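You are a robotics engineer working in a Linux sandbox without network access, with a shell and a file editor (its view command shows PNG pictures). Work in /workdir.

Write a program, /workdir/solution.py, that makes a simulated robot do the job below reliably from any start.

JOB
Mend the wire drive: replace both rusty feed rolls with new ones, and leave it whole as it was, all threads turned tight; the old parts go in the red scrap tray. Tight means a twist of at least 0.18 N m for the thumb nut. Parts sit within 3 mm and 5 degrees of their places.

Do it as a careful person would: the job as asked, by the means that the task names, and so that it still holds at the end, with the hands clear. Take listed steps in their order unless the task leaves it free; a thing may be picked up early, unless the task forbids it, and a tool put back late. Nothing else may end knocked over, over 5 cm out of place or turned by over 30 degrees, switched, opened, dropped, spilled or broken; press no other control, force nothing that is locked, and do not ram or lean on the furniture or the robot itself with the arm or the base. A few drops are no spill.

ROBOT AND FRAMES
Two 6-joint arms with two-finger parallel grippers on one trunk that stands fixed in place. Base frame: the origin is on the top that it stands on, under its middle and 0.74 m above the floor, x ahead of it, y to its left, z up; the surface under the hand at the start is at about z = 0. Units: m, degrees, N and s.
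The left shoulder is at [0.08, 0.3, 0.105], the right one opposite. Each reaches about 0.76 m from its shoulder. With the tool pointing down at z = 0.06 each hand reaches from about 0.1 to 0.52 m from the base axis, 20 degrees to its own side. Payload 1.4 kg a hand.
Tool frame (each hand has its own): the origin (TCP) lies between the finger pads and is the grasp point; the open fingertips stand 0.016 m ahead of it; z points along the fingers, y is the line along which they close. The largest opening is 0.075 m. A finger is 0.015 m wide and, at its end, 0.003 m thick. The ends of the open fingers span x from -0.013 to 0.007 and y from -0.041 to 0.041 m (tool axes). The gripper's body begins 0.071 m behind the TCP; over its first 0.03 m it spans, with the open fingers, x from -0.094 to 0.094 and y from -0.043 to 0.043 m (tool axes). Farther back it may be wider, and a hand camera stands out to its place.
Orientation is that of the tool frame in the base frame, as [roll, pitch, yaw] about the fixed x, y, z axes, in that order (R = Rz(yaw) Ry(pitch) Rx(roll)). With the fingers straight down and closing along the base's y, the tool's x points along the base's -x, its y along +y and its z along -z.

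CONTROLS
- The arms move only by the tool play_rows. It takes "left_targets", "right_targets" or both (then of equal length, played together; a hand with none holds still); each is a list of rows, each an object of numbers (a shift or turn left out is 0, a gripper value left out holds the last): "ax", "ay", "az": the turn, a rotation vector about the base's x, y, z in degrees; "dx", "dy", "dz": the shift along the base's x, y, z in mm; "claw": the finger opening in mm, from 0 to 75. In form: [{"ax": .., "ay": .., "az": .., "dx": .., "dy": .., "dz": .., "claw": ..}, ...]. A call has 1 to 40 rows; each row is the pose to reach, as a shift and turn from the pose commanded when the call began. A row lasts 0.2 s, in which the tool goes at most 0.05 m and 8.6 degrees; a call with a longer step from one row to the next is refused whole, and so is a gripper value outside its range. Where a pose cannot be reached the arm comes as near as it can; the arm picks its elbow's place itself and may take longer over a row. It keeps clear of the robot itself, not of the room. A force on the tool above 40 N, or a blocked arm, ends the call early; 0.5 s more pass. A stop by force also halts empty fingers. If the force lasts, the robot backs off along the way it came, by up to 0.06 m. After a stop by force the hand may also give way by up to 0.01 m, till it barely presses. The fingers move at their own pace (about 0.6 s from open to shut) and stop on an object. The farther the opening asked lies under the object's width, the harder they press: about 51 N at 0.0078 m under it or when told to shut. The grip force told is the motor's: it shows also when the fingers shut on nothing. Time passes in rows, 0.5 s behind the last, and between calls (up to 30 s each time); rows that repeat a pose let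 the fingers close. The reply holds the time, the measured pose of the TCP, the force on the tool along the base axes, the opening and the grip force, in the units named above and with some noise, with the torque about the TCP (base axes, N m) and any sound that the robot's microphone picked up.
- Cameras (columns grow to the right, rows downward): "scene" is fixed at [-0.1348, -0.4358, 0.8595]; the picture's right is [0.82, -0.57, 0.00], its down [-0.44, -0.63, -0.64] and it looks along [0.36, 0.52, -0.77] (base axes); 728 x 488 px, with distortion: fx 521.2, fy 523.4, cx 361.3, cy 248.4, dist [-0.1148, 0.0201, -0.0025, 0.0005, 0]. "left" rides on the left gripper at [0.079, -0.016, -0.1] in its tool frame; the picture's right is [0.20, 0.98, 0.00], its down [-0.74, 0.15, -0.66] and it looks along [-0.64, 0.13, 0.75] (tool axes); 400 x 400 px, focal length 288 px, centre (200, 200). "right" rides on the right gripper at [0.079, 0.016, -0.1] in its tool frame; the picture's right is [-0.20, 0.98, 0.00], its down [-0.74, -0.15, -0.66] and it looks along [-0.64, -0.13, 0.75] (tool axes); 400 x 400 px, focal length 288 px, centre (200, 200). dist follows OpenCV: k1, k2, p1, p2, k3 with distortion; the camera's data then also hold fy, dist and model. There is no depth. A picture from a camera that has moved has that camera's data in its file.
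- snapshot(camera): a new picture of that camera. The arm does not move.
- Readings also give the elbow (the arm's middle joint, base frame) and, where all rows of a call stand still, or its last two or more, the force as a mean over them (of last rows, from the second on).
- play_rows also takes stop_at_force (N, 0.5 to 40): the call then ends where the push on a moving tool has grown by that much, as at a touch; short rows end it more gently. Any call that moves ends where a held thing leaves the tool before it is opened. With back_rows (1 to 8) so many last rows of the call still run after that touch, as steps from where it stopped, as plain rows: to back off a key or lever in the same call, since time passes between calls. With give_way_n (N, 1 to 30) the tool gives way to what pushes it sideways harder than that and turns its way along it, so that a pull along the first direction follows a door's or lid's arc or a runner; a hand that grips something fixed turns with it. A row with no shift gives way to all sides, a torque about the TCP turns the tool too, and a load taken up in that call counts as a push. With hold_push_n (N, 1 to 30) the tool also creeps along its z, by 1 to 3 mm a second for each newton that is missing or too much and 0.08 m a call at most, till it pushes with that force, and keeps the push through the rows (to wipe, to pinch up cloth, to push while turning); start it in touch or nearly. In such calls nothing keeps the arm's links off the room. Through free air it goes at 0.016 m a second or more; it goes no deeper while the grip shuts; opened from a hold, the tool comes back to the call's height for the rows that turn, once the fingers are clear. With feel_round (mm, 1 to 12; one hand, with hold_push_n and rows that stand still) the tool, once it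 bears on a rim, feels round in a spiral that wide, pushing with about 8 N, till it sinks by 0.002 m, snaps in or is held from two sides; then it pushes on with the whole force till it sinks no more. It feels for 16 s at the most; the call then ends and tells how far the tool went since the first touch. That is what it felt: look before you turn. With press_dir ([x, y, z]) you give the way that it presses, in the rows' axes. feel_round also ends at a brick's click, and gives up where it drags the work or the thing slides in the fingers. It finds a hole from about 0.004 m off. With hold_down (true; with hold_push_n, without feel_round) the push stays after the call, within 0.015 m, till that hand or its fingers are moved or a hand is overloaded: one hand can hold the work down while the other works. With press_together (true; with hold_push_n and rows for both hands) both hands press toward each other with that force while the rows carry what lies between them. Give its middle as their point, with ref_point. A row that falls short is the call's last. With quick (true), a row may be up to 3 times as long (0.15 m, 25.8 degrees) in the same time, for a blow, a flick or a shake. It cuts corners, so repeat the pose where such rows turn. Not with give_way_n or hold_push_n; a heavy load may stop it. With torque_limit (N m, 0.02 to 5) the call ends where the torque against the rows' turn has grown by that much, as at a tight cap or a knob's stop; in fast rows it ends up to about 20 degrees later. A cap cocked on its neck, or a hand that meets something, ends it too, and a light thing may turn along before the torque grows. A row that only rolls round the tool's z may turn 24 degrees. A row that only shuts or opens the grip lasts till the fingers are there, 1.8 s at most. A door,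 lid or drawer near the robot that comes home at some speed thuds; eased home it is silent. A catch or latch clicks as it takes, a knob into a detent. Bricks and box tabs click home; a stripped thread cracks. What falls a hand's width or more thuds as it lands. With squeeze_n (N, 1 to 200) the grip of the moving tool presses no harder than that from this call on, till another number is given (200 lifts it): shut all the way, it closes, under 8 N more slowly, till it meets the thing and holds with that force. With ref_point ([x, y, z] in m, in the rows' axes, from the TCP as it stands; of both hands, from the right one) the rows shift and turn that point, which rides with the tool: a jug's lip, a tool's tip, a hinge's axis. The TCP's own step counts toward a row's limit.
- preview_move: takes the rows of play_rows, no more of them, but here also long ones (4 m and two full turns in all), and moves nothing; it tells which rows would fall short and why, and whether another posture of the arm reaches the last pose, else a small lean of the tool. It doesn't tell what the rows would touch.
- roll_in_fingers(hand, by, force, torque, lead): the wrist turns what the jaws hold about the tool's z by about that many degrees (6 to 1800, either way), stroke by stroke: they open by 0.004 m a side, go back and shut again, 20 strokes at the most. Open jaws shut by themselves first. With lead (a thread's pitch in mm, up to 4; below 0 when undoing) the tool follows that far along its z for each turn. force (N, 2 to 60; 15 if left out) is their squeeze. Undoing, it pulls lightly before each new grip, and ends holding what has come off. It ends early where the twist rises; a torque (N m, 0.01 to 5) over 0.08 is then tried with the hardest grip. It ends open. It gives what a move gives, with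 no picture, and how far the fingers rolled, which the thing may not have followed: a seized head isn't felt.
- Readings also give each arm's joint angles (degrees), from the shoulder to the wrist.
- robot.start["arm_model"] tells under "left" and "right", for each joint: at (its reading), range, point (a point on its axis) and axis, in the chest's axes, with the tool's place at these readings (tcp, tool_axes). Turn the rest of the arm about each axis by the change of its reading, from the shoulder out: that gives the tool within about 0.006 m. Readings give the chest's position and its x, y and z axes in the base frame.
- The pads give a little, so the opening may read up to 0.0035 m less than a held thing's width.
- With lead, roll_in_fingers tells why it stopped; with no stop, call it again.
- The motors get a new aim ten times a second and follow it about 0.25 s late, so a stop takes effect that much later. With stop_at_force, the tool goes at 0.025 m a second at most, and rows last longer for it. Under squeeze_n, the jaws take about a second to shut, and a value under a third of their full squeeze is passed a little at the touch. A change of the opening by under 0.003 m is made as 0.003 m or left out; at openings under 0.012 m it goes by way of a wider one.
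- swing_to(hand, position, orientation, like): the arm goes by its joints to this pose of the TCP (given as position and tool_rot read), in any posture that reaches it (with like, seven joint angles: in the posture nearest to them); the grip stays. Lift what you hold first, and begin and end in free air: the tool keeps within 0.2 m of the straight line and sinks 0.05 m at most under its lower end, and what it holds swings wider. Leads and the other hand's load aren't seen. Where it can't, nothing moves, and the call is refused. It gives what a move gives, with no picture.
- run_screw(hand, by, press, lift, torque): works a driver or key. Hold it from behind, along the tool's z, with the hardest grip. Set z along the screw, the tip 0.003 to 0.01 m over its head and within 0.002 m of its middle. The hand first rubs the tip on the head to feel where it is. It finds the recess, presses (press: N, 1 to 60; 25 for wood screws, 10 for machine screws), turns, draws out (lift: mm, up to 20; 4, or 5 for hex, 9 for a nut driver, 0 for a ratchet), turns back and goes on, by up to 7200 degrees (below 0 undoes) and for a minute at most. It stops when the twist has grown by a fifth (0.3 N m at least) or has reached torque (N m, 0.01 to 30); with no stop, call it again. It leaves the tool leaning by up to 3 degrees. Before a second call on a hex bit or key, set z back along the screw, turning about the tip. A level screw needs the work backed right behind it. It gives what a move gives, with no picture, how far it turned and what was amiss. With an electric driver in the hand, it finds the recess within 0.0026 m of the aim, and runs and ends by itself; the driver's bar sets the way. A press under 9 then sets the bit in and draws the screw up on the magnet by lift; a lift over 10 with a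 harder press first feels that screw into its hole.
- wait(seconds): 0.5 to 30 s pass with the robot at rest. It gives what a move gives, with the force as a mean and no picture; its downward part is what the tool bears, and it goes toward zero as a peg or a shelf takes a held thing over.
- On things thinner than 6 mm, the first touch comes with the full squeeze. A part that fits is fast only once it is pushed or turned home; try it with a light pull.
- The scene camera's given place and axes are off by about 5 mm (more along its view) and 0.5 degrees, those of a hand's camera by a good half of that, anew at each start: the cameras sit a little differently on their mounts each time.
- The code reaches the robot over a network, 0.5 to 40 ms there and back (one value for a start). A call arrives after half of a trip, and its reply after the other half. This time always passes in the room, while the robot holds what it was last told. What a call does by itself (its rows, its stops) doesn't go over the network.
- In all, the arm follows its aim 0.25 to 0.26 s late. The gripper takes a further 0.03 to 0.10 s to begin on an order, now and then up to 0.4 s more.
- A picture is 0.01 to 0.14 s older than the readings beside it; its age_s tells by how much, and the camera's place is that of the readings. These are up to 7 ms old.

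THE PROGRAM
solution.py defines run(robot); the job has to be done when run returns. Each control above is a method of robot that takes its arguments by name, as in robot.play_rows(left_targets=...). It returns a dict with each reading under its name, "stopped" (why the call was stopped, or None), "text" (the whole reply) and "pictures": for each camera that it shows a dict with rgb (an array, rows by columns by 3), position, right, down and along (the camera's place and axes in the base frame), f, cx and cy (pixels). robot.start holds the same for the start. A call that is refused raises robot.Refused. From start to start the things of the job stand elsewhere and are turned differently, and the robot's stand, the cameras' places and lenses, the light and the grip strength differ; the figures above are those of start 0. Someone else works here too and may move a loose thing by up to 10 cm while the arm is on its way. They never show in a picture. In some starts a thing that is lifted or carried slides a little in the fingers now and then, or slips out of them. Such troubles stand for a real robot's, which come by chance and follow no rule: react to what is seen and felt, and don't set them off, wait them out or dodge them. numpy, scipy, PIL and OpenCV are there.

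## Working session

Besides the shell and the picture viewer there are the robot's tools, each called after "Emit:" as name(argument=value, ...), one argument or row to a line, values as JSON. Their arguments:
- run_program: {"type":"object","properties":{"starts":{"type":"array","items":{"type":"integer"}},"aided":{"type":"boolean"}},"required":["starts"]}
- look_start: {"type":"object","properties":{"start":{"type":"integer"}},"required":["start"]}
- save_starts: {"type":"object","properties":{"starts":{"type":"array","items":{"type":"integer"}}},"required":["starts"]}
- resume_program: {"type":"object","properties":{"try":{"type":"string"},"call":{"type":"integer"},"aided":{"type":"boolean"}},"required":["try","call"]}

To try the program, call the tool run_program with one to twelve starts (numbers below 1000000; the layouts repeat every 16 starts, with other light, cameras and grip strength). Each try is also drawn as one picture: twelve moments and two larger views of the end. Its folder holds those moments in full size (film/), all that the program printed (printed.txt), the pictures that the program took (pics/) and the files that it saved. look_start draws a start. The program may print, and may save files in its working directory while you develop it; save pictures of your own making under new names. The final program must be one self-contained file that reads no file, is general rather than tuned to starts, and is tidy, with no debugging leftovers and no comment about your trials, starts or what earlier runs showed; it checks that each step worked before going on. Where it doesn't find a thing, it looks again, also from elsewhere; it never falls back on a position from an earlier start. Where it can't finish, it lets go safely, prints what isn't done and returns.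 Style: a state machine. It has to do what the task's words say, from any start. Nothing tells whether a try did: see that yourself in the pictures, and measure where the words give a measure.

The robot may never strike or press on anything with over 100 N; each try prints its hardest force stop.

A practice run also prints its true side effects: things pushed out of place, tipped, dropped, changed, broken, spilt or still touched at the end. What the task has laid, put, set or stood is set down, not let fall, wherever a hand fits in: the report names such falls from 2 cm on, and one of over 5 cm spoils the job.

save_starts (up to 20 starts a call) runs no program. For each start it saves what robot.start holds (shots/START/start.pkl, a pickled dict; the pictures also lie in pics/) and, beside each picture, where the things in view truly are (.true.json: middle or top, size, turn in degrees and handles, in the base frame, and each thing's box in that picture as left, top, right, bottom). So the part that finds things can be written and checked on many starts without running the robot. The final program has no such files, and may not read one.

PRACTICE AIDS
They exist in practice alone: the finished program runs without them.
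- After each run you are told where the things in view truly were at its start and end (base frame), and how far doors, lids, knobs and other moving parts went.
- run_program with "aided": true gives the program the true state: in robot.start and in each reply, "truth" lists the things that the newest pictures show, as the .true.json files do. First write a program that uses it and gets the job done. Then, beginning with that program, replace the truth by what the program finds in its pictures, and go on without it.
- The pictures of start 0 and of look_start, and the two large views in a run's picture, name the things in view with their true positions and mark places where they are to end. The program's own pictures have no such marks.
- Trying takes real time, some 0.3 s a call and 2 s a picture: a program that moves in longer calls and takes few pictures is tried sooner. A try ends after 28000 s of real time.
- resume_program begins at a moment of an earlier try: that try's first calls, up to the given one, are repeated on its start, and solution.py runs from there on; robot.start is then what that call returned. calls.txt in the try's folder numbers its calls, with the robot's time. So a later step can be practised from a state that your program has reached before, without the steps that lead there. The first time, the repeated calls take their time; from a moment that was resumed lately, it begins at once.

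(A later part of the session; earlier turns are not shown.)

View /workdir/dev/m.png

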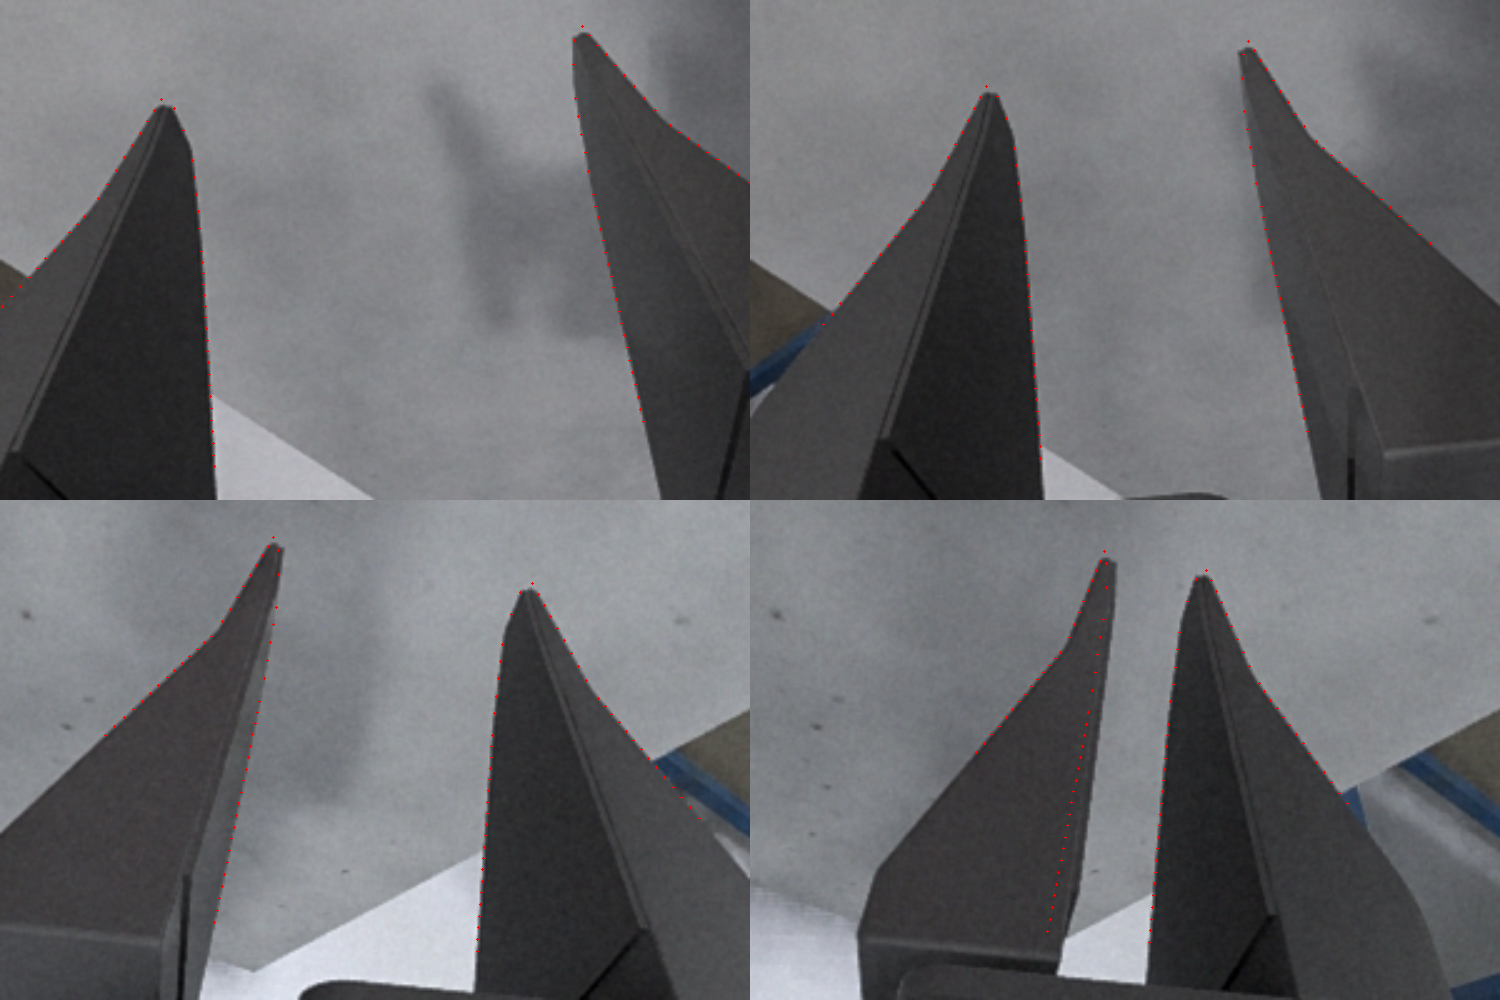

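```bash
cd /workdir; ls; ls dev src runs; cat src/00_head.py src/10_solids.py
```

```text
dev
pics
runs
shots
solution.py
src
start0
dev:
a.py
b.py
base.py
c.py
c1.png
c2.png
c3.png
cam.py
chk.py
crop.py
d.py
e1.py
e2.py
e3.py
e4.py
e5.py
e6.py
e7.py
e8.py
f1.py
fing.pkl
fing.py
kin.py
m.png
m0.png
m1.png
m2.png
m3.png
model0.py
mont.py
o.png
ortho.py
tri.py

runs:
002_start0
003_start0
004_start0
005_start0
006_start0
007_start0
008_start0
011_start0
011_start1
011_start2
011_start3
011_start4
011_start8

src:
00_head.py
10_solids.py
20_vision.py
"""Replace the two feed rolls of the wire drive.

The program is a state machine (see Job at the end).  The hand cameras are the
measuring instruments: solid models of the drive and of its parts are fitted to
the edges in their pictures, which gives the true pose of the hand beside the
drive and of whatever the hand is about to take or already holds.
"""
import cv2
import numpy as np
from scipy import ndimage
from scipy.spatial.transform import Rotation

MM = 1e-3
UP = np.array([0.0, 0.0, 1.0])


# ---------------------------------------------------------------------------
# Poses (4 x 4 matrices)
# ---------------------------------------------------------------------------

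def pose(position=(0, 0, 0), axes=None):
    T = np.eye(4)
    T[:3, 3] = position
    if axes is not None:
        T[:3, :3] = axes
    return T


def inv(T):
    return pose(-T[:3, :3].T @ T[:3, 3], T[:3, :3].T)


def apply(T, points):
    return np.asarray(points) @ T[:3, :3].T + T[:3, 3]


def turn(rotvec):
    return Rotation.from_rotvec(rotvec).as_matrix()


def turn_z(degrees):
    return turn(np.radians(degrees) * UP)


def rotvec(axes):
    return Rotation.from_matrix(axes).as_rotvec()


def small(v):
    """The pose of a shift v[:3] and a turn v[3:]."""
    return pose(v[:3], turn(v[3:]))


def unsmall(T):
    return np.r_[T[:3, 3], rotvec(T[:3, :3])]


def shifted(T, shift):
    return pose(T[:3, 3] + shift, T[:3, :3])


def turned_about(T, point, axes):
    return pose(point + axes @ (T[:3, 3] - point), axes @ T[:3, :3])


def unit(v):
    return v / np.maximum(np.linalg.norm(v, axis=-1, keepdims=True), 1e-12)


def turn_between(a, b):
    """The shortest turn that takes direction a to direction b."""
    axis = np.cross(a, b)
    return turn(unit(axis) * np.arctan2(np.linalg.norm(axis), a @ b))


def angle_between(a, b):
    return np.degrees(np.arctan2(np.linalg.norm(np.cross(a, b)), a @ b))


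def heading(v):
    return np.degrees(np.arctan2(v[1], v[0]))


def wrap(degrees, period=360.0):
    return (degrees + period / 2) % period - period / 2


def flat(v):
    return np.array([v[0], v[1], 0.0])


def gap(a, b):
    """The level distance between two points."""
    return float(np.hypot(a[0] - b[0], a[1] - b[1]))


# ---------------------------------------------------------------------------
# Solid models
# ---------------------------------------------------------------------------

GREY, BLACK, YELLOW, RUST, BLUE, GREEN, RED, STEEL = range(8)
# Look of each material beside the grey bench: log brightness, redness, yellowness.
LOOKS = np.array([[0.0, 0.0, 0.0], [-1.2, 0.0, 0.0], [0.1, 0.25, 1.5], [-0.4, 0.4, 0.4],
                  [0.0, -0.35, -0.65], [-0.9, -1.0, -0.3], [-0.4, 1.2, 0.6], [0.1, 0.0, 0.0]])
ALONG_X = turn([0, np.pi / 2, 0])
ALONG_Y = turn([np.pi / 2, 0, 0])


class Solid:
    """A box, or a tube about its own z.  Sizes are half sizes; of a tube: radius, bore, length."""

    def __init__(self, is_box, frame, size, material, weight):
        self.is_box, self.frame, self.size = is_box, frame, np.asarray(size, float)
        self.material, self.weight = material, weight

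    def moved(self, T, weight=1.0):
        return Solid(self.is_box, T @ self.frame, self.size, self.material, self.weight * weight)

    def hit(self, origin, rays):
        """How far each ray goes till it meets the solid (inf if it misses), and the face met."""
        o = (origin - self.frame[:3, 3]) @ self.frame[:3, :3]
        d = rays @ self.frame[:3, :3]
        d = np.where(np.abs(d) < 1e-9, 1e-9, d)
        slab_in = (-np.sign(d) * self.size - o) / d
        slab_out = (np.sign(d) * self.size - o) / d
        if self.is_box:
            near = slab_in.max(1)
            return np.where((near < slab_out.min(1)) & (near > 0), near, np.inf), slab_in.argmax(1)
        a, b, c = d[:, 0] ** 2 + d[:, 1] ** 2, d[:, :2] @ o[:2], o[:2] @ o[:2]
        root = b * b - a * (c - self.size[0] ** 2)
        half = np.sqrt(np.maximum(root, 0))
        near = np.maximum((-b - half) / a, slab_in[:, 2])
        far = np.minimum((-b + half) / a, slab_out[:, 2])
        face = np.where(near > slab_in[:, 2], 0, 2)
        if self.size[1] > 0:
            in_bore = a * near ** 2 + 2 * b * near + c < self.size[1] ** 2
            wall = (-b + np.sqrt(np.maximum(b * b - a * (c - self.size[1] ** 2), 0))) / a
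            near, face = np.where(in_bore, wall, near), np.where(in_bore, 1, face)
        return np.where((root > 0) & (near < far) & (near > 0), near, np.inf), face

    def outline(self, eye, step):
        """Points along the edges and contours, their tangents, and which edge each lies on."""
        lines, circles = [], []
        if self.is_box:
            for i in range(3):
                for s, t in ((1, 1), (1, -1), (-1, 1), (-1, -1)):
                    middle = np.roll([0.0, s, t], i) * self.size
                    lines.append((middle, np.eye(3)[i], self.size[i]))
        else:
            radius, bore, length = self.size
            circles = [(r, z) for r in (radius, bore) if r > 0 for z in (length, -length)]
            o = (eye - self.frame[:3, 3]) @ self.frame[:3, :3]
            if np.hypot(o[0], o[1]) > radius:
                spread = np.arccos(radius / np.hypot(o[0], o[1]))
                for a in np.arctan2(o[1], o[0]) + np.array([spread, -spread]):
                    lines.append((radius * np.array([np.cos(a), np.sin(a), 0]), UP, length))
        points, tangents = [np.zeros((0, 3))], [np.zeros((0, 3))]
        for middle, along, length in lines:
            n = int(2 * length / step)
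            points.append(middle + np.outer((np.arange(n) - (n - 1) / 2) * step, along))
            tangents.append(np.tile(along, (n, 1)))
        for r, z in circles:
            a = np.linspace(0, 2 * np.pi, max(10, int(2 * np.pi * r / step)), endpoint=False)
            points.append(np.c_[r * np.cos(a), r * np.sin(a), np.full(len(a), z)])
            tangents.append(np.c_[-np.sin(a), np.cos(a), np.zeros(len(a))])
        edge = np.concatenate([np.full(len(p), i) for i, p in enumerate(points)])
        return apply(self.frame, np.vstack(points)), np.vstack(tangents) @ self.frame[:3, :3].T, edge


def box(x, y, size_x, size_y, z0, z1, material, weight=1.0, yaw=0.0):
    frame = pose(np.array([x, y, (z0 + z1) / 2]) * MM, turn_z(yaw))
    return Solid(True, frame, np.array([size_x, size_y, z1 - z0]) * MM / 2, material, weight)


def disc(x, y, radius, z0, z1, material, weight=1.0, bore=0.0):
    frame = pose(np.array([x, y, (z0 + z1) / 2]) * MM)
    return Solid(False, frame, np.array([radius, bore, (z1 - z0) / 2]) * MM, material, weight)


def rod(middle, axes, radius, length, material, weight=1.0):
    return Solid(False, pose(np.array(middle) * MM, axes), np.array([radius, 0, length / 2]) * MM,
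                 material, weight)


def placed(solids, T, weight=1.0):
    """The solids at pose T; with weight 0 they only hide what lies behind them."""
    return [s.moved(T, weight) for s in solids]


def cast(solids, origin, rays):
    """For each ray the depth, the index of the solid met (-1 for none) and its face."""
    depth = np.full(len(rays), np.inf)
    index, face = np.full(len(rays), -1), np.zeros(len(rays), int)
    for i, solid in enumerate(solids):
        d, f = solid.hit(origin, rays)
        nearer = d < depth
        depth[nearer], index[nearer], face[nearer] = d[nearer], i, f[nearer]
    return depth, index, face
```

```bash
cd /workdir; cat src/20_vision.py; cat dev/model0.py; cat dev/kin.py dev/base.py
```

```text
# ---------------------------------------------------------------------------
# Pictures, and fitting solids to them
# ---------------------------------------------------------------------------

class Picture:
    """A camera picture.  Its colours are reckoned against the grey of the bench."""

    def __init__(self, data):
        self.rgb = np.asarray(data["rgb"], np.float32)
        self.size = self.rgb.shape[1::-1]
        self.focal = np.array([data["f"], data.get("fy", data["f"])], float)
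        self.centre = np.array([data["cx"], data["cy"]], float) - 0.5
        self.dist = np.asarray(data.get("dist", np.zeros(5)), float)
        self.given = pose(data["position"], np.c_[data["right"], data["down"], data["along"]])
        self.free = np.ones(self.rgb.shape[:2], bool)
        self.balance()

    def balance(self):
        logs = np.log(cv2.GaussianBlur(self.rgb, (0, 0), 0.8) + 8)
        tint = np.dstack([logs[..., 0] - logs[..., 1], logs[..., :2].mean(2) - logs[..., 2]])
        bright = logs.mean(2)
        greyish = self.free & (np.abs(tint).max(2) < 0.3) & (bright > np.log(60))
        if greyish.sum() < 500:
            grey = np.full(3, np.log(125.0))
        else:
            grey = np.median(logs[greyish], axis=0)
        self.look = self.channels(logs - grey)
        self.shade = self.channels(cv2.GaussianBlur(self.rgb, (0, 0), 0.6) / np.exp(grey))
        self.odds_cache = {}

    @staticmethod
    def channels(c):
        return np.stack([c.mean(-1), c[..., 0] - c[..., 1], c[..., :2].mean(-1) - c[..., 2]],
                        -1).astype(np.float32)

    def project(self, points):
        """Pixels of points that are given in the camera's frame."""
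        xy = points[..., :2] / np.maximum(points[..., 2:], 1e-3)
        if self.dist.any():
            k1, k2, p1, p2, k3 = self.dist
            x, y = xy[..., 0], xy[..., 1]
            r2 = np.minimum(x * x + y * y, 2.0)
            k = 1 + r2 * (k1 + r2 * (k2 + r2 * k3))
            xy = np.stack([x * k + 2 * p1 * x * y + p2 * (r2 + 2 * x * x),
                           y * k + p1 * (r2 + 2 * y * y) + 2 * p2 * x * y], -1)
        return xy * self.focal + self.centre

    def rays(self, pixels):
        xy = (np.asarray(pixels, float).reshape(-1, 2) - self.centre) / self.focal
        if self.dist.any():
            xy = cv2.undistortPoints(xy[:, None], np.eye(3), self.dist)[:, 0]
        return np.c_[xy, np.ones(len(xy))]

    def read(self, image, pixels, outside=0.0):
        at = np.asarray(pixels, np.float32).reshape(-1, np.shape(pixels)[-2], 2)
        values = cv2.remap(image, at, None, cv2.INTER_LINEAR, borderValue=(outside,) * 4)
        return values.reshape(np.shape(pixels)[:-1] + image.shape[2:])

    def shows(self, pixels):
        return self.read(self.free.astype(np.float32), pixels) > 0.99

    def share(self, material):
        """For each pixel, how surely it has that material's colour (0 to 1)."""
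        bright, red, yellow = np.moveaxis(self.look, -1, 0)
        chroma = np.hypot(red, yellow)

        def over(value, limit, soft):
            return 0.5 + 0.5 * np.tanh((value - limit) / soft)

        if material == BLACK:
            return over(-bright, 0.48, 0.2) * over(-chroma, -0.3, 0.1)
        if material == YELLOW:
            return over(yellow, 0.55, 0.15) * over(yellow - 2.2 * np.abs(red), 0.1, 0.15)
        if material == RUST:
            return over(red, 0.16, 0.07) * over(-red, -0.7, 0.1) * over(2.2 * red - yellow, 0, 0.15)
        if material == BLUE:
            return over(-yellow, 0.27, 0.1)
        if material == GREEN:
            return over(-red, 0.3, 0.1) * over(yellow - 0.7 * red, 0, 0.1)
        if material == RED:
            return over(red, 0.65, 0.1) * over(red - yellow, 0.1, 0.1)
        return over(bright, -0.55, 0.2) * over(-chroma, -0.25, 0.08)

    def odds(self, material, blur):
        """A blurred map of how much each pixel speaks for the material."""
        material = GREY if material == STEEL else material
        if (material, blur) not in self.odds_cache:
            share = self.share(material)
            usual = np.clip(share[self.free].mean(), 0.1, 0.7)
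            odds = np.where(self.free, share - usual, 0).astype(np.float32)
            self.odds_cache[material, blur] = cv2.GaussianBlur(odds, (0, 0), blur)
        return self.odds_cache[material, blur]


def twist_map(T):
    """Carries a small motion from a frame into the frame in which that frame has pose T."""
    A = np.zeros((6, 6))
    A[:3, :3] = A[3:, 3:] = T[:3, :3]
    A[:3, 3:] = np.cross(T[:3, 3], T[:3, :3].T).T
    return A


def spread(shift_mm, turn_degrees, at=None):
    """The covariance of a pose, from its deviations along and about the axes of the frame at."""
    sigma = np.r_[np.ones(3) * shift_mm * MM, np.ones(3) * np.radians(turn_degrees)]
    A = np.eye(6) if at is None else twist_map(at)
    return A @ np.diag(sigma ** 2) @ A.T


def search_pose(picture, solids, T, cov, hiding=()):
    """A coarse pose in the camera's frame: the one near T whose surfaces meet the right colours."""
    scene = placed(solids, T) + list(hiding)
    corners = np.vstack([s.outline(np.zeros(3), 0.01)[0] for s in scene[:len(solids)]])
    pixels = picture.project(corners[corners[:, 2] > 0.02])
    if not len(pixels):
        return T
    low = np.maximum(pixels.min(0), -30)
    high = np.minimum(pixels.max(0), np.array(picture.size) + 30)
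    if (high <= low).any():
        return T
    random = np.random.default_rng(0)
    rays = picture.rays(random.uniform(low, high, (5000, 2)))
    depth, index, _ = cast(scene, np.zeros(3), rays)
    groups = []
    for material in range(len(LOOKS)):
        own = [i for i, s in enumerate(solids) if s.material == material and s.weight > 0]
        on = np.flatnonzero(np.isin(index, own))
        if len(on) > 3:
            points = apply(inv(T), rays[on[:150]] * depth[on[:150], None])
            groups.append((material, points, np.sqrt(len(on)) / len(points)))
    root = np.linalg.cholesky(cov)
    mean, scatter = np.zeros(6), 1.2 * np.eye(6)
    for blur in (5, 5, 3, 3, 1.5, 1.5):
        draws = mean + random.standard_normal((900, 6)) @ scatter.T
        motions = draws @ root.T
        axes = T[:3, :3] @ turn(motions[:, 3:])
        origins = apply(T, motions[:, :3])
        score = np.zeros(len(draws))
        for material, points, weight in groups:
            pixels = picture.project(points @ axes.transpose(0, 2, 1) + origins[:, None])
            score += weight * picture.read(picture.odds(material, blur), pixels).sum(1)
        score = score / max(1e-9, sum(w * len(p) for _, p, w in groups)) - 0.002 * (draws ** 2).sum(1)
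        best = draws[np.argsort(-score)[:40]]
        mean = best.mean(0)
        scatter = np.linalg.cholesky(1.5 * np.cov(best.T) + 0.1 * scatter @ scatter.T)
    return T @ small(root @ mean)


class Edges:
    """Model points on visible edges, each with the places across it where the picture has one."""

    def __init__(self, picture, points, normals, change, weight, reach):
        self.points, self.normals, self.weight = points, normals, weight
        self.pixels = picture.project(points)
        self.offsets = np.arange(-reach - 1.0, reach + 1.01, 0.5)
        line = self.pixels[:, None] + self.offsets[:, None] * normals[:, None]
        sideways = normals[:, None, ::-1] * [1, -1]
        profile = sum(picture.read(picture.shade, line + k * sideways) for k in (-1, 0, 1)) / 3
        slope = profile[:, 4:] - profile[:, :-4]
        known = np.abs(change).sum(1) > 0
        strength = np.where(known[:, None], np.einsum("nsc,nc->ns", slope, unit(change)),
                            np.abs(slope[..., 0]))
        shown = picture.shows(line)
        strength = np.where(shown[:, 4:] & shown[:, :-4], strength, np.nan)
        before, at, after = strength[:, :-2], strength[:, 1:-1], strength[:, 2:]
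        peak = (at > before) & (at >= after) & (at > 0.04)
        between = np.where(peak, 0.5 * (before - after) / np.where(peak, before - 2 * at + after, 1), 0)
        self.found = self.offsets[3:-3] + 0.5 * between
        usual = np.where(known, np.clip(0.25 * np.linalg.norm(change, axis=1), 0.08, 0.2), 0.1)
        self.vote = np.where(peak, at ** 2 / (at ** 2 + usual[:, None] ** 2), 0)
        self.vote *= np.where(peak, at / np.where(peak, at, 1e-6).max(1, keepdims=True), 0) ** 0.5

    def match(self, picture, points, sigma):
        """How far the found edges lie from the points (pixels), and how surely they are theirs."""
        moved = ((picture.project(points) - self.pixels) * self.normals).sum(1)
        miss = self.found - moved[:, None]
        vote = self.vote * np.exp(-0.5 * (miss / sigma) ** 2)
        total = vote.sum(1)
        return (vote * miss).sum(1) / np.maximum(total, 1e-9), total / (total + 0.15)

    def slopes(self, picture, points):
        """How each point moves across its edge with a small motion in the camera's frame."""
        n = self.normals * picture.focal / points[:, 2:]
        along = np.c_[n, -(n * points[:, :2]).sum(1) / points[:, 2]]
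        return np.c_[along, np.cross(points, along)]


def shade_of(look):
    bright, red, yellow = np.moveaxis(look, -1, 0)
    green = bright - (red - yellow + red / 2) / 3
    logs = np.stack([green + red, green, green + red / 2 - yellow], -1)
    return Picture.channels(np.exp(logs)) * [0.7, 1, 1]


def find_edges(picture, solids, hiding, reach):
    """The visible edges of solids that are given in the camera's frame."""
    scene = list(solids) + list(hiding)
    parts = []
    for i, solid in enumerate(solids):
        if solid.weight > 0:
            step = 4.0 * max(solid.frame[2, 3], 0.08) / picture.focal[0]
            points, tangents, edge = solid.outline(np.zeros(3), step)
            parts.append((points, tangents, np.full(len(points), i), edge))
    points, tangents, owner, edge = (np.concatenate(p) for p in zip(*parts))
    pixels = picture.project(points)
    along = picture.project(points + 1e-4 * tangents) - pixels
    lengthwise = np.linalg.norm(along, axis=1) * points[:, 2] / (1e-4 * picture.focal[0])
    normals = unit(along)[:, ::-1] * [1, -1]
    keep = np.flatnonzero((points[:, 2] > 0.03) & picture.shows(pixels) & (lengthwise > 0.2))
    points, owner, pixels, normals = points[keep], owner[keep], pixels[keep], normals[keep]
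    if len(points) < 8:
        return None
    materials = np.array([s.material for s in scene] + [GREY])
    weights = np.array([s.weight for s in scene] + [1.0])
    sides = [cast(scene, np.zeros(3), picture.rays(pixels + k * normals)) for k in (-1.3, 1.3)]
    (_, first, first_face), (_, second, second_face) = sides
    in_view = cast(scene, np.zeros(3), points / points[:, 2:])[0] > points[:, 2] - 0.6 * MM
    visible = (in_view & ((first == owner) | (second == owner))
               & ((first != second) | (first_face != second_face)))
    change = shade_of(LOOKS[materials[second]]) - shade_of(LOOKS[materials[first]])
    change[np.linalg.norm(change, axis=1) < 0.15] = 0
    alike = ~change.any(1)
    weight = weights[owner] * np.where(alike, 0.4, 1.0)
    use = visible & ~(alike & (materials[owner] == BLACK))
    if use.sum() < 8:
        return None
    edges = Edges(picture, points[use], normals[use], change[use], weight[use], reach)
    edges.owner, edges.source, edges.alike = owner[use], keep[use], alike[use]
    return edges


class Fit:
    """A pose in the camera's frame, with what the picture tells of it (info) and how well it agrees."""

    def __init__(self, T, info=None, agreement=0.0, count=0):
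        self.T, self.agreement, self.count = T, agreement, count
        self.info = np.zeros((6, 6)) if info is None else info


def settle(picture, edges, T, guess, cov, sigmas):
    """Moves T till the model's edges lie on the picture's; cov is that of the guess, in its frame."""
    prior = np.linalg.inv(cov)
    own = apply(inv(T), edges.points)
    for sigma in sigmas:
        points = apply(T, own)
        miss, sure = edges.match(picture, points, sigma)
        J = edges.slopes(picture, points) @ twist_map(T)
        weighted = J * (sure * edges.weight)[:, None] / (1.0 + 0.5 * sigma) ** 2
        info = weighted.T @ J
        step = np.linalg.solve(info + prior, weighted.T @ miss - prior @ unsmall(inv(guess) @ T))
        T = T @ small(step)
    sure = edges.match(picture, apply(T, own), 1.0)[1]
    told = edges.weight * ~edges.alike
    return Fit(T, info, float(sure @ told / max(told.sum(), 1e-9)), float(sure @ told))


def fit_pose(picture, solids, guess, cov, hiding=(), search=True):
    """Fits the solids to the picture.  guess is their pose in the camera's frame."""
    fits = []
    for T in [guess] + ([search_pose(picture, solids, guess, cov, hiding)] if search else []):
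        fit = Fit(T)
        for reach, sigmas in ((10, (5, 4, 3, 2.5)), (6, (2.5, 2, 1.5, 1.2)), (4, (1.2, 1, 0.8, 0.8))):
            edges = find_edges(picture, placed(solids, fit.T), hiding, reach)
            if edges is None:
                fit = Fit(fit.T)
                break
            fit = settle(picture, edges, fit.T, guess, cov, sigmas)
        fits.append(fit)
    return max(fits, key=lambda f: f.agreement * np.sqrt(f.count))


P0=dict(plx0=-38,plx1=110,ply=95,plz0=68,plz1=78,piny=77,pinr=4,pinz=105,
 gbx=36,gby=86,gbsx=18,gbsy=17,gbz=106,tz=96.5,tr=4,ty0=63,ty1=102,cbx=36,cbsx=10,cbsy=8,cbz=100,
 pnx=-5,pnr=15.5,pnz0=78,pnz=88,gr=23.5,gz0=78,gz=88,flr=15,flz=90,hr=11,hz=101,sr=4,sz=111,
 pvx=71,pvy=12,pvr=4.8,pvz=94,rx=89.5,ry=44,rr=14.5,rz0=92,rz=103,scr=5,scz=105,aw=17,a0=-9,a1=52,az0=80,az1=90,
 rollr=20,nutr=14,nutz=118,nutr0=13,nutzm=109,
 fx0=-30,fx1=80,fy=70,fz=5,bx0=-22,bx1=72,by=58,mz=35,mr=28,mx1=180,
 gdx=36,gdy=88,gdz0=124,gdz1=126,hdx=8,hdy=25,hdz=144,legr=7.5)
def drive_model(p,rolls=(RUST,RUST),nuts=(1,1),guard=False):
    g=type('P',(),p)
    S=[box((g.plx0+g.plx1)/2,0,g.plx1-g.plx0,2*g.ply,g.plz0,g.plz1,STEEL,0.5),
       box(g.cbx,0,g.cbsx,g.cbsy,78,g.cbz,YELLOW),
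       disc(g.pnx,0,g.pnr,g.pnz0,g.pnz,BLACK,0.5),
       box((g.fx0+g.fx1)/2,0,g.fx1-g.fx0,2*g.fy,0,g.fz,GREEN,0.5),
       box((g.bx0+g.bx1)/2,0,g.bx1-g.bx0,2*g.by,0,g.plz0,GREEN,0.3),
       rod(((70+g.mx1)/2,0,g.mz),ALONG_X,g.mr,g.mx1-70,BLACK,0.0)]
        ang=np.degrees(np.arctan2(s*(g.ry-g.pvy),g.rx-g.pvx)); m=(g.a0+g.a1)/2
        S+=[disc(0,s*g.piny,g.pinr,78,g.pinz,STEEL,0.3),
            box(g.gbx,s*g.gby,g.gbsx,g.gbsy,78,g.gbz,STEEL,0.3),
            rod((g.gbx,s*(g.ty0+g.ty1)/2,g.tz),ALONG_Y,g.tr,g.ty1-g.ty0,YELLOW),
            disc(16,s*33,g.gr,g.gz0,g.gz,BLACK,0.5),
            disc(16,s*33,g.flr,g.gz,g.flz,STEEL),disc(16,s*33,g.hr,g.flz,g.hz,STEEL,0.5),disc(16,s*33,g.sr,g.hz,g.sz,STEEL,0.3),
            box(g.pvx+m*np.cos(np.radians(ang)),s*g.pvy+m*np.sin(np.radians(ang)),g.a1-g.a0,g.aw,g.az0,g.az1,BLACK,1,ang),
            disc(g.pvx,s*g.pvy,g.pvr,g.az1,g.pvz,STEEL),
            disc(g.rx,s*g.ry,g.rr,g.rz0,g.rz,STEEL),disc(g.rx,s*g.ry,g.scr,g.rz,g.scz,BLACK)]
        if rolls[i] is not None: S+=[disc(16,s*33,g.rollr,90,102,RUST,1,11.2)]
        if nuts[i]: S+=[disc(16,s*33,g.nutr0,102,g.nutzm,BLACK),disc(16,s*33,g.nutr,g.nutzm,g.nutz,BLACK,0.5)]
        if guard: S+=[disc(0,s*g.piny,g.legr,78,g.gdz0,YELLOW)]
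    if guard: S+=[box(0,0,2*g.gdx,2*g.gdy,g.gdz0,g.gdz1,YELLOW),box(0,0,2*g.hdx,2*g.hdy,g.gdz1,g.hdz,YELLOW,0.3)]
    return S
import numpy as np
from scipy.spatial.transform import Rotation as Rot
class Kin:
    def __init__(s,m,chest):
        idx=[0,1,3,4,5,6]
        s.at=np.array(m['at'])[idx]; s.rng=np.array(m['range'])[idx]
        s.pt=np.array(m['point'])[idx]+chest; s.ax=np.array(m['axis'])[idx]
        s.ax/=np.linalg.norm(s.ax,axis=1)[:,None]
        s.tcp=np.array(m['tcp'])+chest
        s.R=Rot.from_matrix(np.array(m['tool_axes']).T).as_matrix()
    def fk(s,q,jac=False):
        R=np.eye(3); t=np.zeros(3); P=[];A=[]
        for i in range(6):
            p=R@s.pt[i]+t; a=R@s.ax[i]; P.append(p);A.append(a)
            Ri=Rot.from_rotvec(a*np.radians(q[i]-s.at[i])).as_matrix()
            R=Ri@R; t=Ri@(t-p)+p
        p=R@s.tcp+t
        if jac:
            J=np.array([np.r_[np.cross(a,p-pp),a] for pp,a in zip(P,A)]).T
            return p,R@s.R,J,P
        return p,R@s.R
    def ik(s,p,R,q0=None):
        q=np.array(s.at if q0 is None else q0,float)
        for it in range(60):
            pp,RR,J,_=s.fk(q,True)
            e=np.r_[p-pp,0.2*Rot.from_matrix(R@RR.T).as_rotvec()]
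            J[3:]*=0.2
            if np.linalg.norm(e)<1e-5: break
            dq=np.degrees(np.linalg.solve(J.T@J+1e-4*np.eye(6),J.T@e))
            dq*=min(1,20/np.abs(dq).max())
            q=np.clip(q+dq,s.rng[:,0],s.rng[:,1])
        return q,np.linalg.norm(e)
def down(yaw,lean=0):
    return Rot.from_euler('z',yaw,degrees=True).as_matrix()@Rot.from_euler('y',-lean,degrees=True).as_matrix()@np.diag([-1.,1,-1])
import pickle, os, time
np.set_printoptions(precision=4,suppress=True,linewidth=200)
def rotm(rpy): return Rot.from_euler('xyz',rpy,degrees=True).as_matrix()
def rpy(R): return Rot.from_matrix(R).as_euler('xyz',degrees=True)
LOG=[]
def rec(tag,r,**k):
    LOG.append((tag,r,k))
def dump():
    pickle.dump(LOG,open('log.pkl','wb'))
class Arm:
    def __init__(s,robot,side):
        s.r=robot; s.side=side; s.last=robot.start
        s.p=np.array(robot.start[side+'_position']); s.R=rotm(robot.start[side+'_tool_rot'])
    def meas(s):
        return np.array(s.last[s.side+'_position']),rotm(s.last[s.side+'_tool_rot'])
    def rows(s,p,R,claw=None,v=0.04,w=7.5,hold=0):
        d=np.array(p)-s.p; rv=Rot.from_matrix(R@s.R.T).as_rotvec(degrees=True)
        n=int(max(1,np.ceil(np.linalg.norm(d)/v),np.ceil(np.linalg.norm(rv)/w)))
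        rows=[]
        for i in list(range(1,n+1))+[n]*hold:
            a=i/n
            row=dict(dx=d[0]*a*1e3,dy=d[1]*a*1e3,dz=d[2]*a*1e3,ax=rv[0]*a,ay=rv[1]*a,az=rv[2]*a)
            if claw is not None: row['claw']=claw
            rows.append({k:float(x) for k,x in row.items()})
        return rows
    def go(s,p=None,R=None,claw=None,v=0.04,w=7.5,hold=0,say=True,**kw):
        p=s.p if p is None else np.array(p,float); R=s.R if R is None else R
        rows=s.rows(p,R,claw,v,w,hold)
        s.last=s.r.play_rows(**{s.side+'_targets':rows},**kw)
        s.p,s.R=p,R
        rec('go',s.last,side=s.side,p=p,R=R,claw=claw)
        if say: s.say()
        return s.last
    def say(s):
        mp,mR=s.meas(); L=s.last; sd=s.side
        print(sd,'t',L['t'],'cmd',s.p,'err mm',((mp-s.p)*1e3).round(1),'deg',Rot.from_matrix(mR@s.R.T).as_rotvec(degrees=True).round(1),'F',L[sd+'_contact_force'],'T',L[sd+'_torque'],'w',L[sd+'_width'],L[sd+'_grip_force'],'q',L[sd+'_joint angles'],'stop',L['stopped'])
    def snap(s,cam=None):
        r=s.r.snapshot(camera=cam or s.side); rec('snap',r,side=cam or s.side); return r
def truth(r,names=('roll guard',)):
    for t in r.get('truth',[]):
        if t['name'] in names: print('   ',t['name'],t['centre'],'yaw',t['yaw'],'tilt',t['tilt'],t['foot_top_z'])
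def extra(r): print('   TXT',[l for l in r['text'].split('\n') if not l.startswith(('left_','right_','chest','t:')) and 'joints allow' not in l])
def lean_pose(side,p,yaw,lean):
    sg=1 if side=='left' else -1
    az=np.arctan2(p[1]-0.3*sg,p[0]-0.06)
    return Rot.from_rotvec(-np.radians(lean)*np.array([-np.sin(az),np.cos(az),0])).as_matrix()@down(yaw,0)
```

```bash
cd /workdir; cat dev/fing.py; cat dev/e8.py; cat dev/e7.py | head -80; cat dev/mont.py dev/crop.py
```

```text
import pickle,sys,glob
for f in ['00_head','10_solids','20_vision']: exec(open(f'src/{f}.py').read())
np.set_printoptions(precision=2,suppress=True,linewidth=200)
def nominal(side):
    s=1 if side=='left' else -1
    R=np.array([[s*0.203,-0.7385,-0.643],[0.9792,s*0.153,s*0.1333],[0.0,-0.6567,0.7542]])
    return pose([0.0787,-s*0.0164,-0.1003],Rotation.from_matrix(R).as_matrix())
V0=np.array([[-38,0,-32],[-15,0,4],[-1,0,16],[4,1.5,16],[7,8,-8],[10,26,-38.]])
NS=(20,5,2,9,14)
def segs(V,half=37.5):
    P=[];Tn=[]
    for sy in (1,-1):
        W=V*[1,sy,1]+[0,sy*half,0]
        for i,n in zip(range(5),NS):
            a=(np.arange(n)+0.8)/(n+0.6)
            P.append(W[i]+a[:,None]*(W[i+1]-W[i])); Tn.append(np.tile(unit(W[i+1]-W[i])*sy,(n,1)))
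    return np.vstack(P)*MM,np.vstack(Tn)
def edges_for(pic,T,V,half,reach):
    P,Tn=segs(V,half); p=apply(T,P); u=pic.project(p); al=unit(pic.project(p+1e-4*Tn@T[:3,:3].T)-u)
    n=al[:,::-1]*[1,-1]
    ch=np.tile([0.5,0,0],(len(p),1))
    w=np.ones(len(p))
    if half<30: w[:NS[0]+NS[1]+2]=0 if half<15 else 1; w[sum(NS):sum(NS)+NS[0]+NS[1]+2]=0
    e=Edges(pic,p,n,ch,w,reach); e.alike=np.zeros(len(p),bool); return e
if __name__=='__main__':
    units=[]
    for s in range(56):
        if s in (0,1,2,3,4,8): continue
        d=pickle.load(open(f'shots/{s}/start.pkl','rb'))
        for side in ['left','right']:
            units.append((s,side,[(Picture(d['pictures'][side]),d[side+'_width']*500)]))
    for s in (0,1,2,3,4,8):
        L=pickle.load(open(f'runs/011_start{s}/log.pkl','rb')); got={'left':[],'right':[]}
        for tag,r,k in L:
            if tag=='go': last=r
            if tag=='snap' and len(got[k['side']])<3: got[k['side']].append((Picture(r['pictures'][k['side']]),last[k['side']+'_width']*500))
        for side in got: units.append((s,side,got[side]))
    V=V0.copy(); Ts=[inv(nominal(side)) for s,side,p in units]
    free=[(0,0),(0,1),(1,0),(1,1),(1,2),(2,0),(2,1),(2,2),(3,0),(3,1),(3,2),(4,0),(4,1),(4,2),(5,0),(5,1)]
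    for it in range(25):
        H=np.zeros((len(free),)*2); g=np.zeros(len(free)); ag=[]
        for i,(s,side,pl) in enumerate(units):
            G=inv(nominal(side)); cov=spread(2.5,0.4,nominal(side))
            T=Ts[i]; pic,half=pl[0]
            if it in (0,4,8):
                T=G
                for reach,sg in [(24,(12,10,8,6,5,4)),(10,(4,3,3))]:
                    T=settle(pic,edges_for(pic,T,V,half,reach),T,G,cov,sg).T
            A=np.linalg.inv(cov); B=0; r=-A@unsmall(inv(G)@T); KK=0; gk=0
            for pic,half in (pl if it>5 else pl[:1]):
                e=edges_for(pic,T,V,half,8)
                p=apply(T,segs(V,half)[0]); miss,sure=e.match(pic,p,3 if it<10 else 1.5 if it<16 else 1)
                S=e.slopes(pic,p); J=S@twist_map(T); K=[]
                for a in free:
                    V2=V.copy(); V2[a]+=0.01; K.append((S[:,:3]*(apply(T,segs(V2,half)[0])-p)).sum(1)/0.01)
                K=np.array(K).T; w=sure*e.weight
                A=A+J.T@(J*w[:,None]); B=B+J.T@(K*w[:,None]); r=r+J.T@(w*miss); KK=KK+K.T@(K*w[:,None]); gk=gk+K.T@(w*miss)
                ag.append((w.sum()/e.weight.sum(),np.sqrt((w*miss**2).sum()/w.sum())))
            H+=KK-B.T@np.linalg.solve(A,B); g+=gk-B.T@np.linalg.solve(A,r); units[i]=(s,side,pl); Ts[i]=(T,A,B,r)
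        dv=np.linalg.solve(H+np.eye(len(free))*1.0,g)
        for a,x in zip(free,dv): V[a]+=x
        Ts=[T@small(np.linalg.solve(A,r-B@dv)) for T,A,B,r in Ts]
        E=np.array([unsmall(inv(nominal(side))@inv(T)) for (s,side,p),T in zip(units,Ts)])*np.r_[[1e3]*3,[57.3]*3]
        if it%6==0: print(it,np.mean(ag,0),np.min(ag,0),V.ravel(),'\n  mean',E[::2].mean(0),E[1::2].mean(0),'sd',E.std(0))
    pickle.dump((V,{(s,side):T for (s,side,p),T in zip(units,Ts)}),open('dev/fing.pkl','wb'))
    print(E[-12:]); print(np.array(ag[-36:]).T)
    ims=[]
    for i,j in [(-1,0),(-1,1),(-2,1),(-2,2)]:
        pic,half=units[i][2][j]
        im=cv2.resize(pic.rgb[130:330,50:350,::-1].astype(np.uint8),None,fx=2.5,fy=2.5)
        for u in pic.project(apply(Ts[i],segs(V,half)[0])): cv2.circle(im,tuple(((u+0.5-[50,130])*2.5).astype(int)),1,(0,0,255),-1)
        ims.append(im)
    cv2.imwrite('dev/m.png',np.vstack([np.hstack(ims[:2]),np.hstack(ims[2:])]))
def run(robot):
    rec('start',robot.start)
    g=[t for t in robot.start['truth'] if t['name']=='roll guard'][0]['centre']
    R=Arm(robot,'right'); L=Arm(robot,'left')
    for A,sg in ((L,1),(R,-1)):
        k=Kin(robot.start['arm_model'][A.side],np.array([0,0,0.105]))
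        A.go([0.33,0.42*sg,0.13],down(30*sg,0),say=False); A.snap()
        A.go(claw=45,hold=2,say=False); A.snap()
        A.go(claw=15,hold=2,say=False); A.snap()
        A.go([0.33,0.3*sg,0.2],down(0,20),claw=75,say=False)
        az=np.degrees(np.arctan2(g[1]-0.3*sg,g[0]+0.03-0.06))
        for dyaw,lean,z in [(0,15,0.185),(-50,15,0.185),(50,15,0.185),(0,30,0.19),(90,25,0.185),(-90,25,0.185),(0,22,0.22)]:
            yaw=az+dyaw
            Rm=lean_pose(A.side,np.array(g),yaw,lean)
            # aim the upper part of the picture at the drive
            cam=Rm@np.array([0.079,0,-0.1]); d=Rm@np.array([-0.37,0,0.93])
            tgt=np.array([g[0]+0.025,g[1],0.11]); s=(z+cam[2]-tgt[2])/-d[2]
            p=tgt-s*d-cam
            q,e=k.ik(p,Rm)
            if e>1e-3: print('skip',p,yaw,lean); continue
            A.go(p,Rm,say=False); A.snap()
        A.go([0.3,0.35*sg,0.2],down(0,20),say=False)
    dump()
def run(robot):
    rec('start',robot.start)
    R=Arm(robot,'right'); L=Arm(robot,'left')
    L.go([0.32,0.3,0.15],down(0,0)); L.snap()
    L.go([0.32,0.3,0.06]); L.snap()
    for z in [0.03,0.025,0.02,0.015,0.01]:
        r=L.go([0.32,0.3,z],v=0.005); truth(r,['rusty feed roll'])
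    L.go([0.32,0.3,0.02],claw=56,hold=1); L.go([0.32,0.3,0.15]); L.snap()
    for x,y,z,yaw,lean in [(0.254,0.033,0.14,-54,0),(0.254,0.033,0.135,0,0),(0.254,0.033,0.135,-100,0),(0.254,0.033,0.135,-150,0),(0.22,0.05,0.135,-40,30),(0.26,0.07,0.135,-90,35),(0.27,0.09,0.135,-90,50),(0.28,0.0,0.14,-20,20),(0.3,0.04,0.14,-90,20),(0.33,0.06,0.14,-100,10),(0.33,0.03,0.14,-130,10)]:
        L.go([x,y,z],down(yaw,lean),claw=75); L.snap()
    L.go([0.3,0.1,0.17],down(-54,15))
    L.go([0.3,0.3,0.2],down(0,20))
    dump()
import sys, cv2, glob, numpy as np, os
def mont(files,out='dev/m.png',cols=4,size=400):
    ims=[]
    for f in files:
        im=cv2.imread(f) if isinstance(f,str) else f
        s=size/max(im.shape[:2]); im=cv2.resize(im,None,fx=s,fy=s,interpolation=cv2.INTER_AREA if s<1 else cv2.INTER_CUBIC)
        c=np.zeros((size,size,3),np.uint8); c[:im.shape[0],:im.shape[1]]=im[:size,:size]
        if isinstance(f,str): cv2.putText(c,os.path.basename(f)[:-4],(3,14),0,0.5,(0,255,0),1)
        ims.append(c)
    while len(ims)%cols: ims.append(np.zeros_like(ims[0]))
    cv2.imwrite(out,np.vstack([np.hstack(ims[i:i+cols]) for i in range(0,len(ims),cols)]))
if __name__=='__main__':
    cols,size=int(sys.argv[1]),int(sys.argv[2]); mont(sys.argv[3:],cols=cols,size=size)
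import sys, cv2
f,x0,y0,x1,y1,s=sys.argv[1],*map(int,sys.argv[2:7])
im=cv2.imread(f)[y0:y1,x0:x1]
cv2.imwrite(sys.argv[7] if len(sys.argv)>7 else 'dev/crop.png',cv2.resize(im,None,fx=s,fy=s,interpolation=cv2.INTER_CUBIC))
```

View /workdir/start0/pics/000_scene.png

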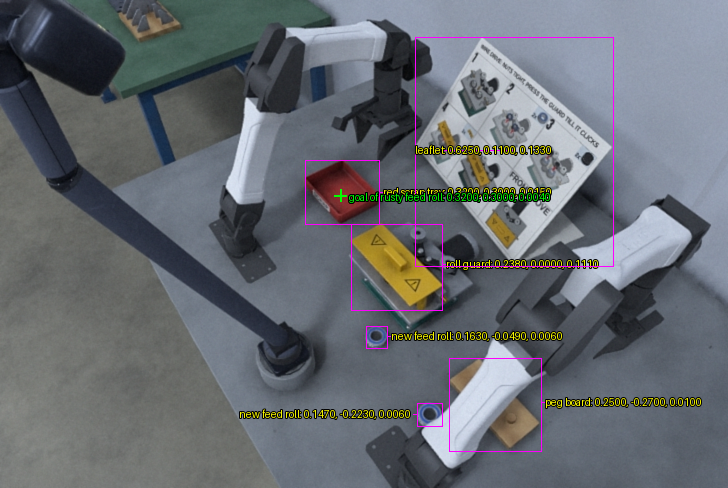

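```bash
cd /workdir; ls runs/004_start0/pics | grep png | tr '\n' ' '; python3 dev/mont.py 5 320 $(ls runs/004_start0/pics/*.png | head -30)
```

```text
035_left.png 037_left.png 039_left.png 042_left.png 044_left.png 046_left.png 049_left.png 051_left.png 053_left.png 056_left.png 058_left.png 060_left.png 062_left.png 065_left.png 071_right.png 073_right.png 075_right.png 078_right.png 080_right.png 082_right.png 085_right.png 087_right.png 089_right.png 092_right.png 094_right.png 096_right.png 098_right.png 101_right.png 
```

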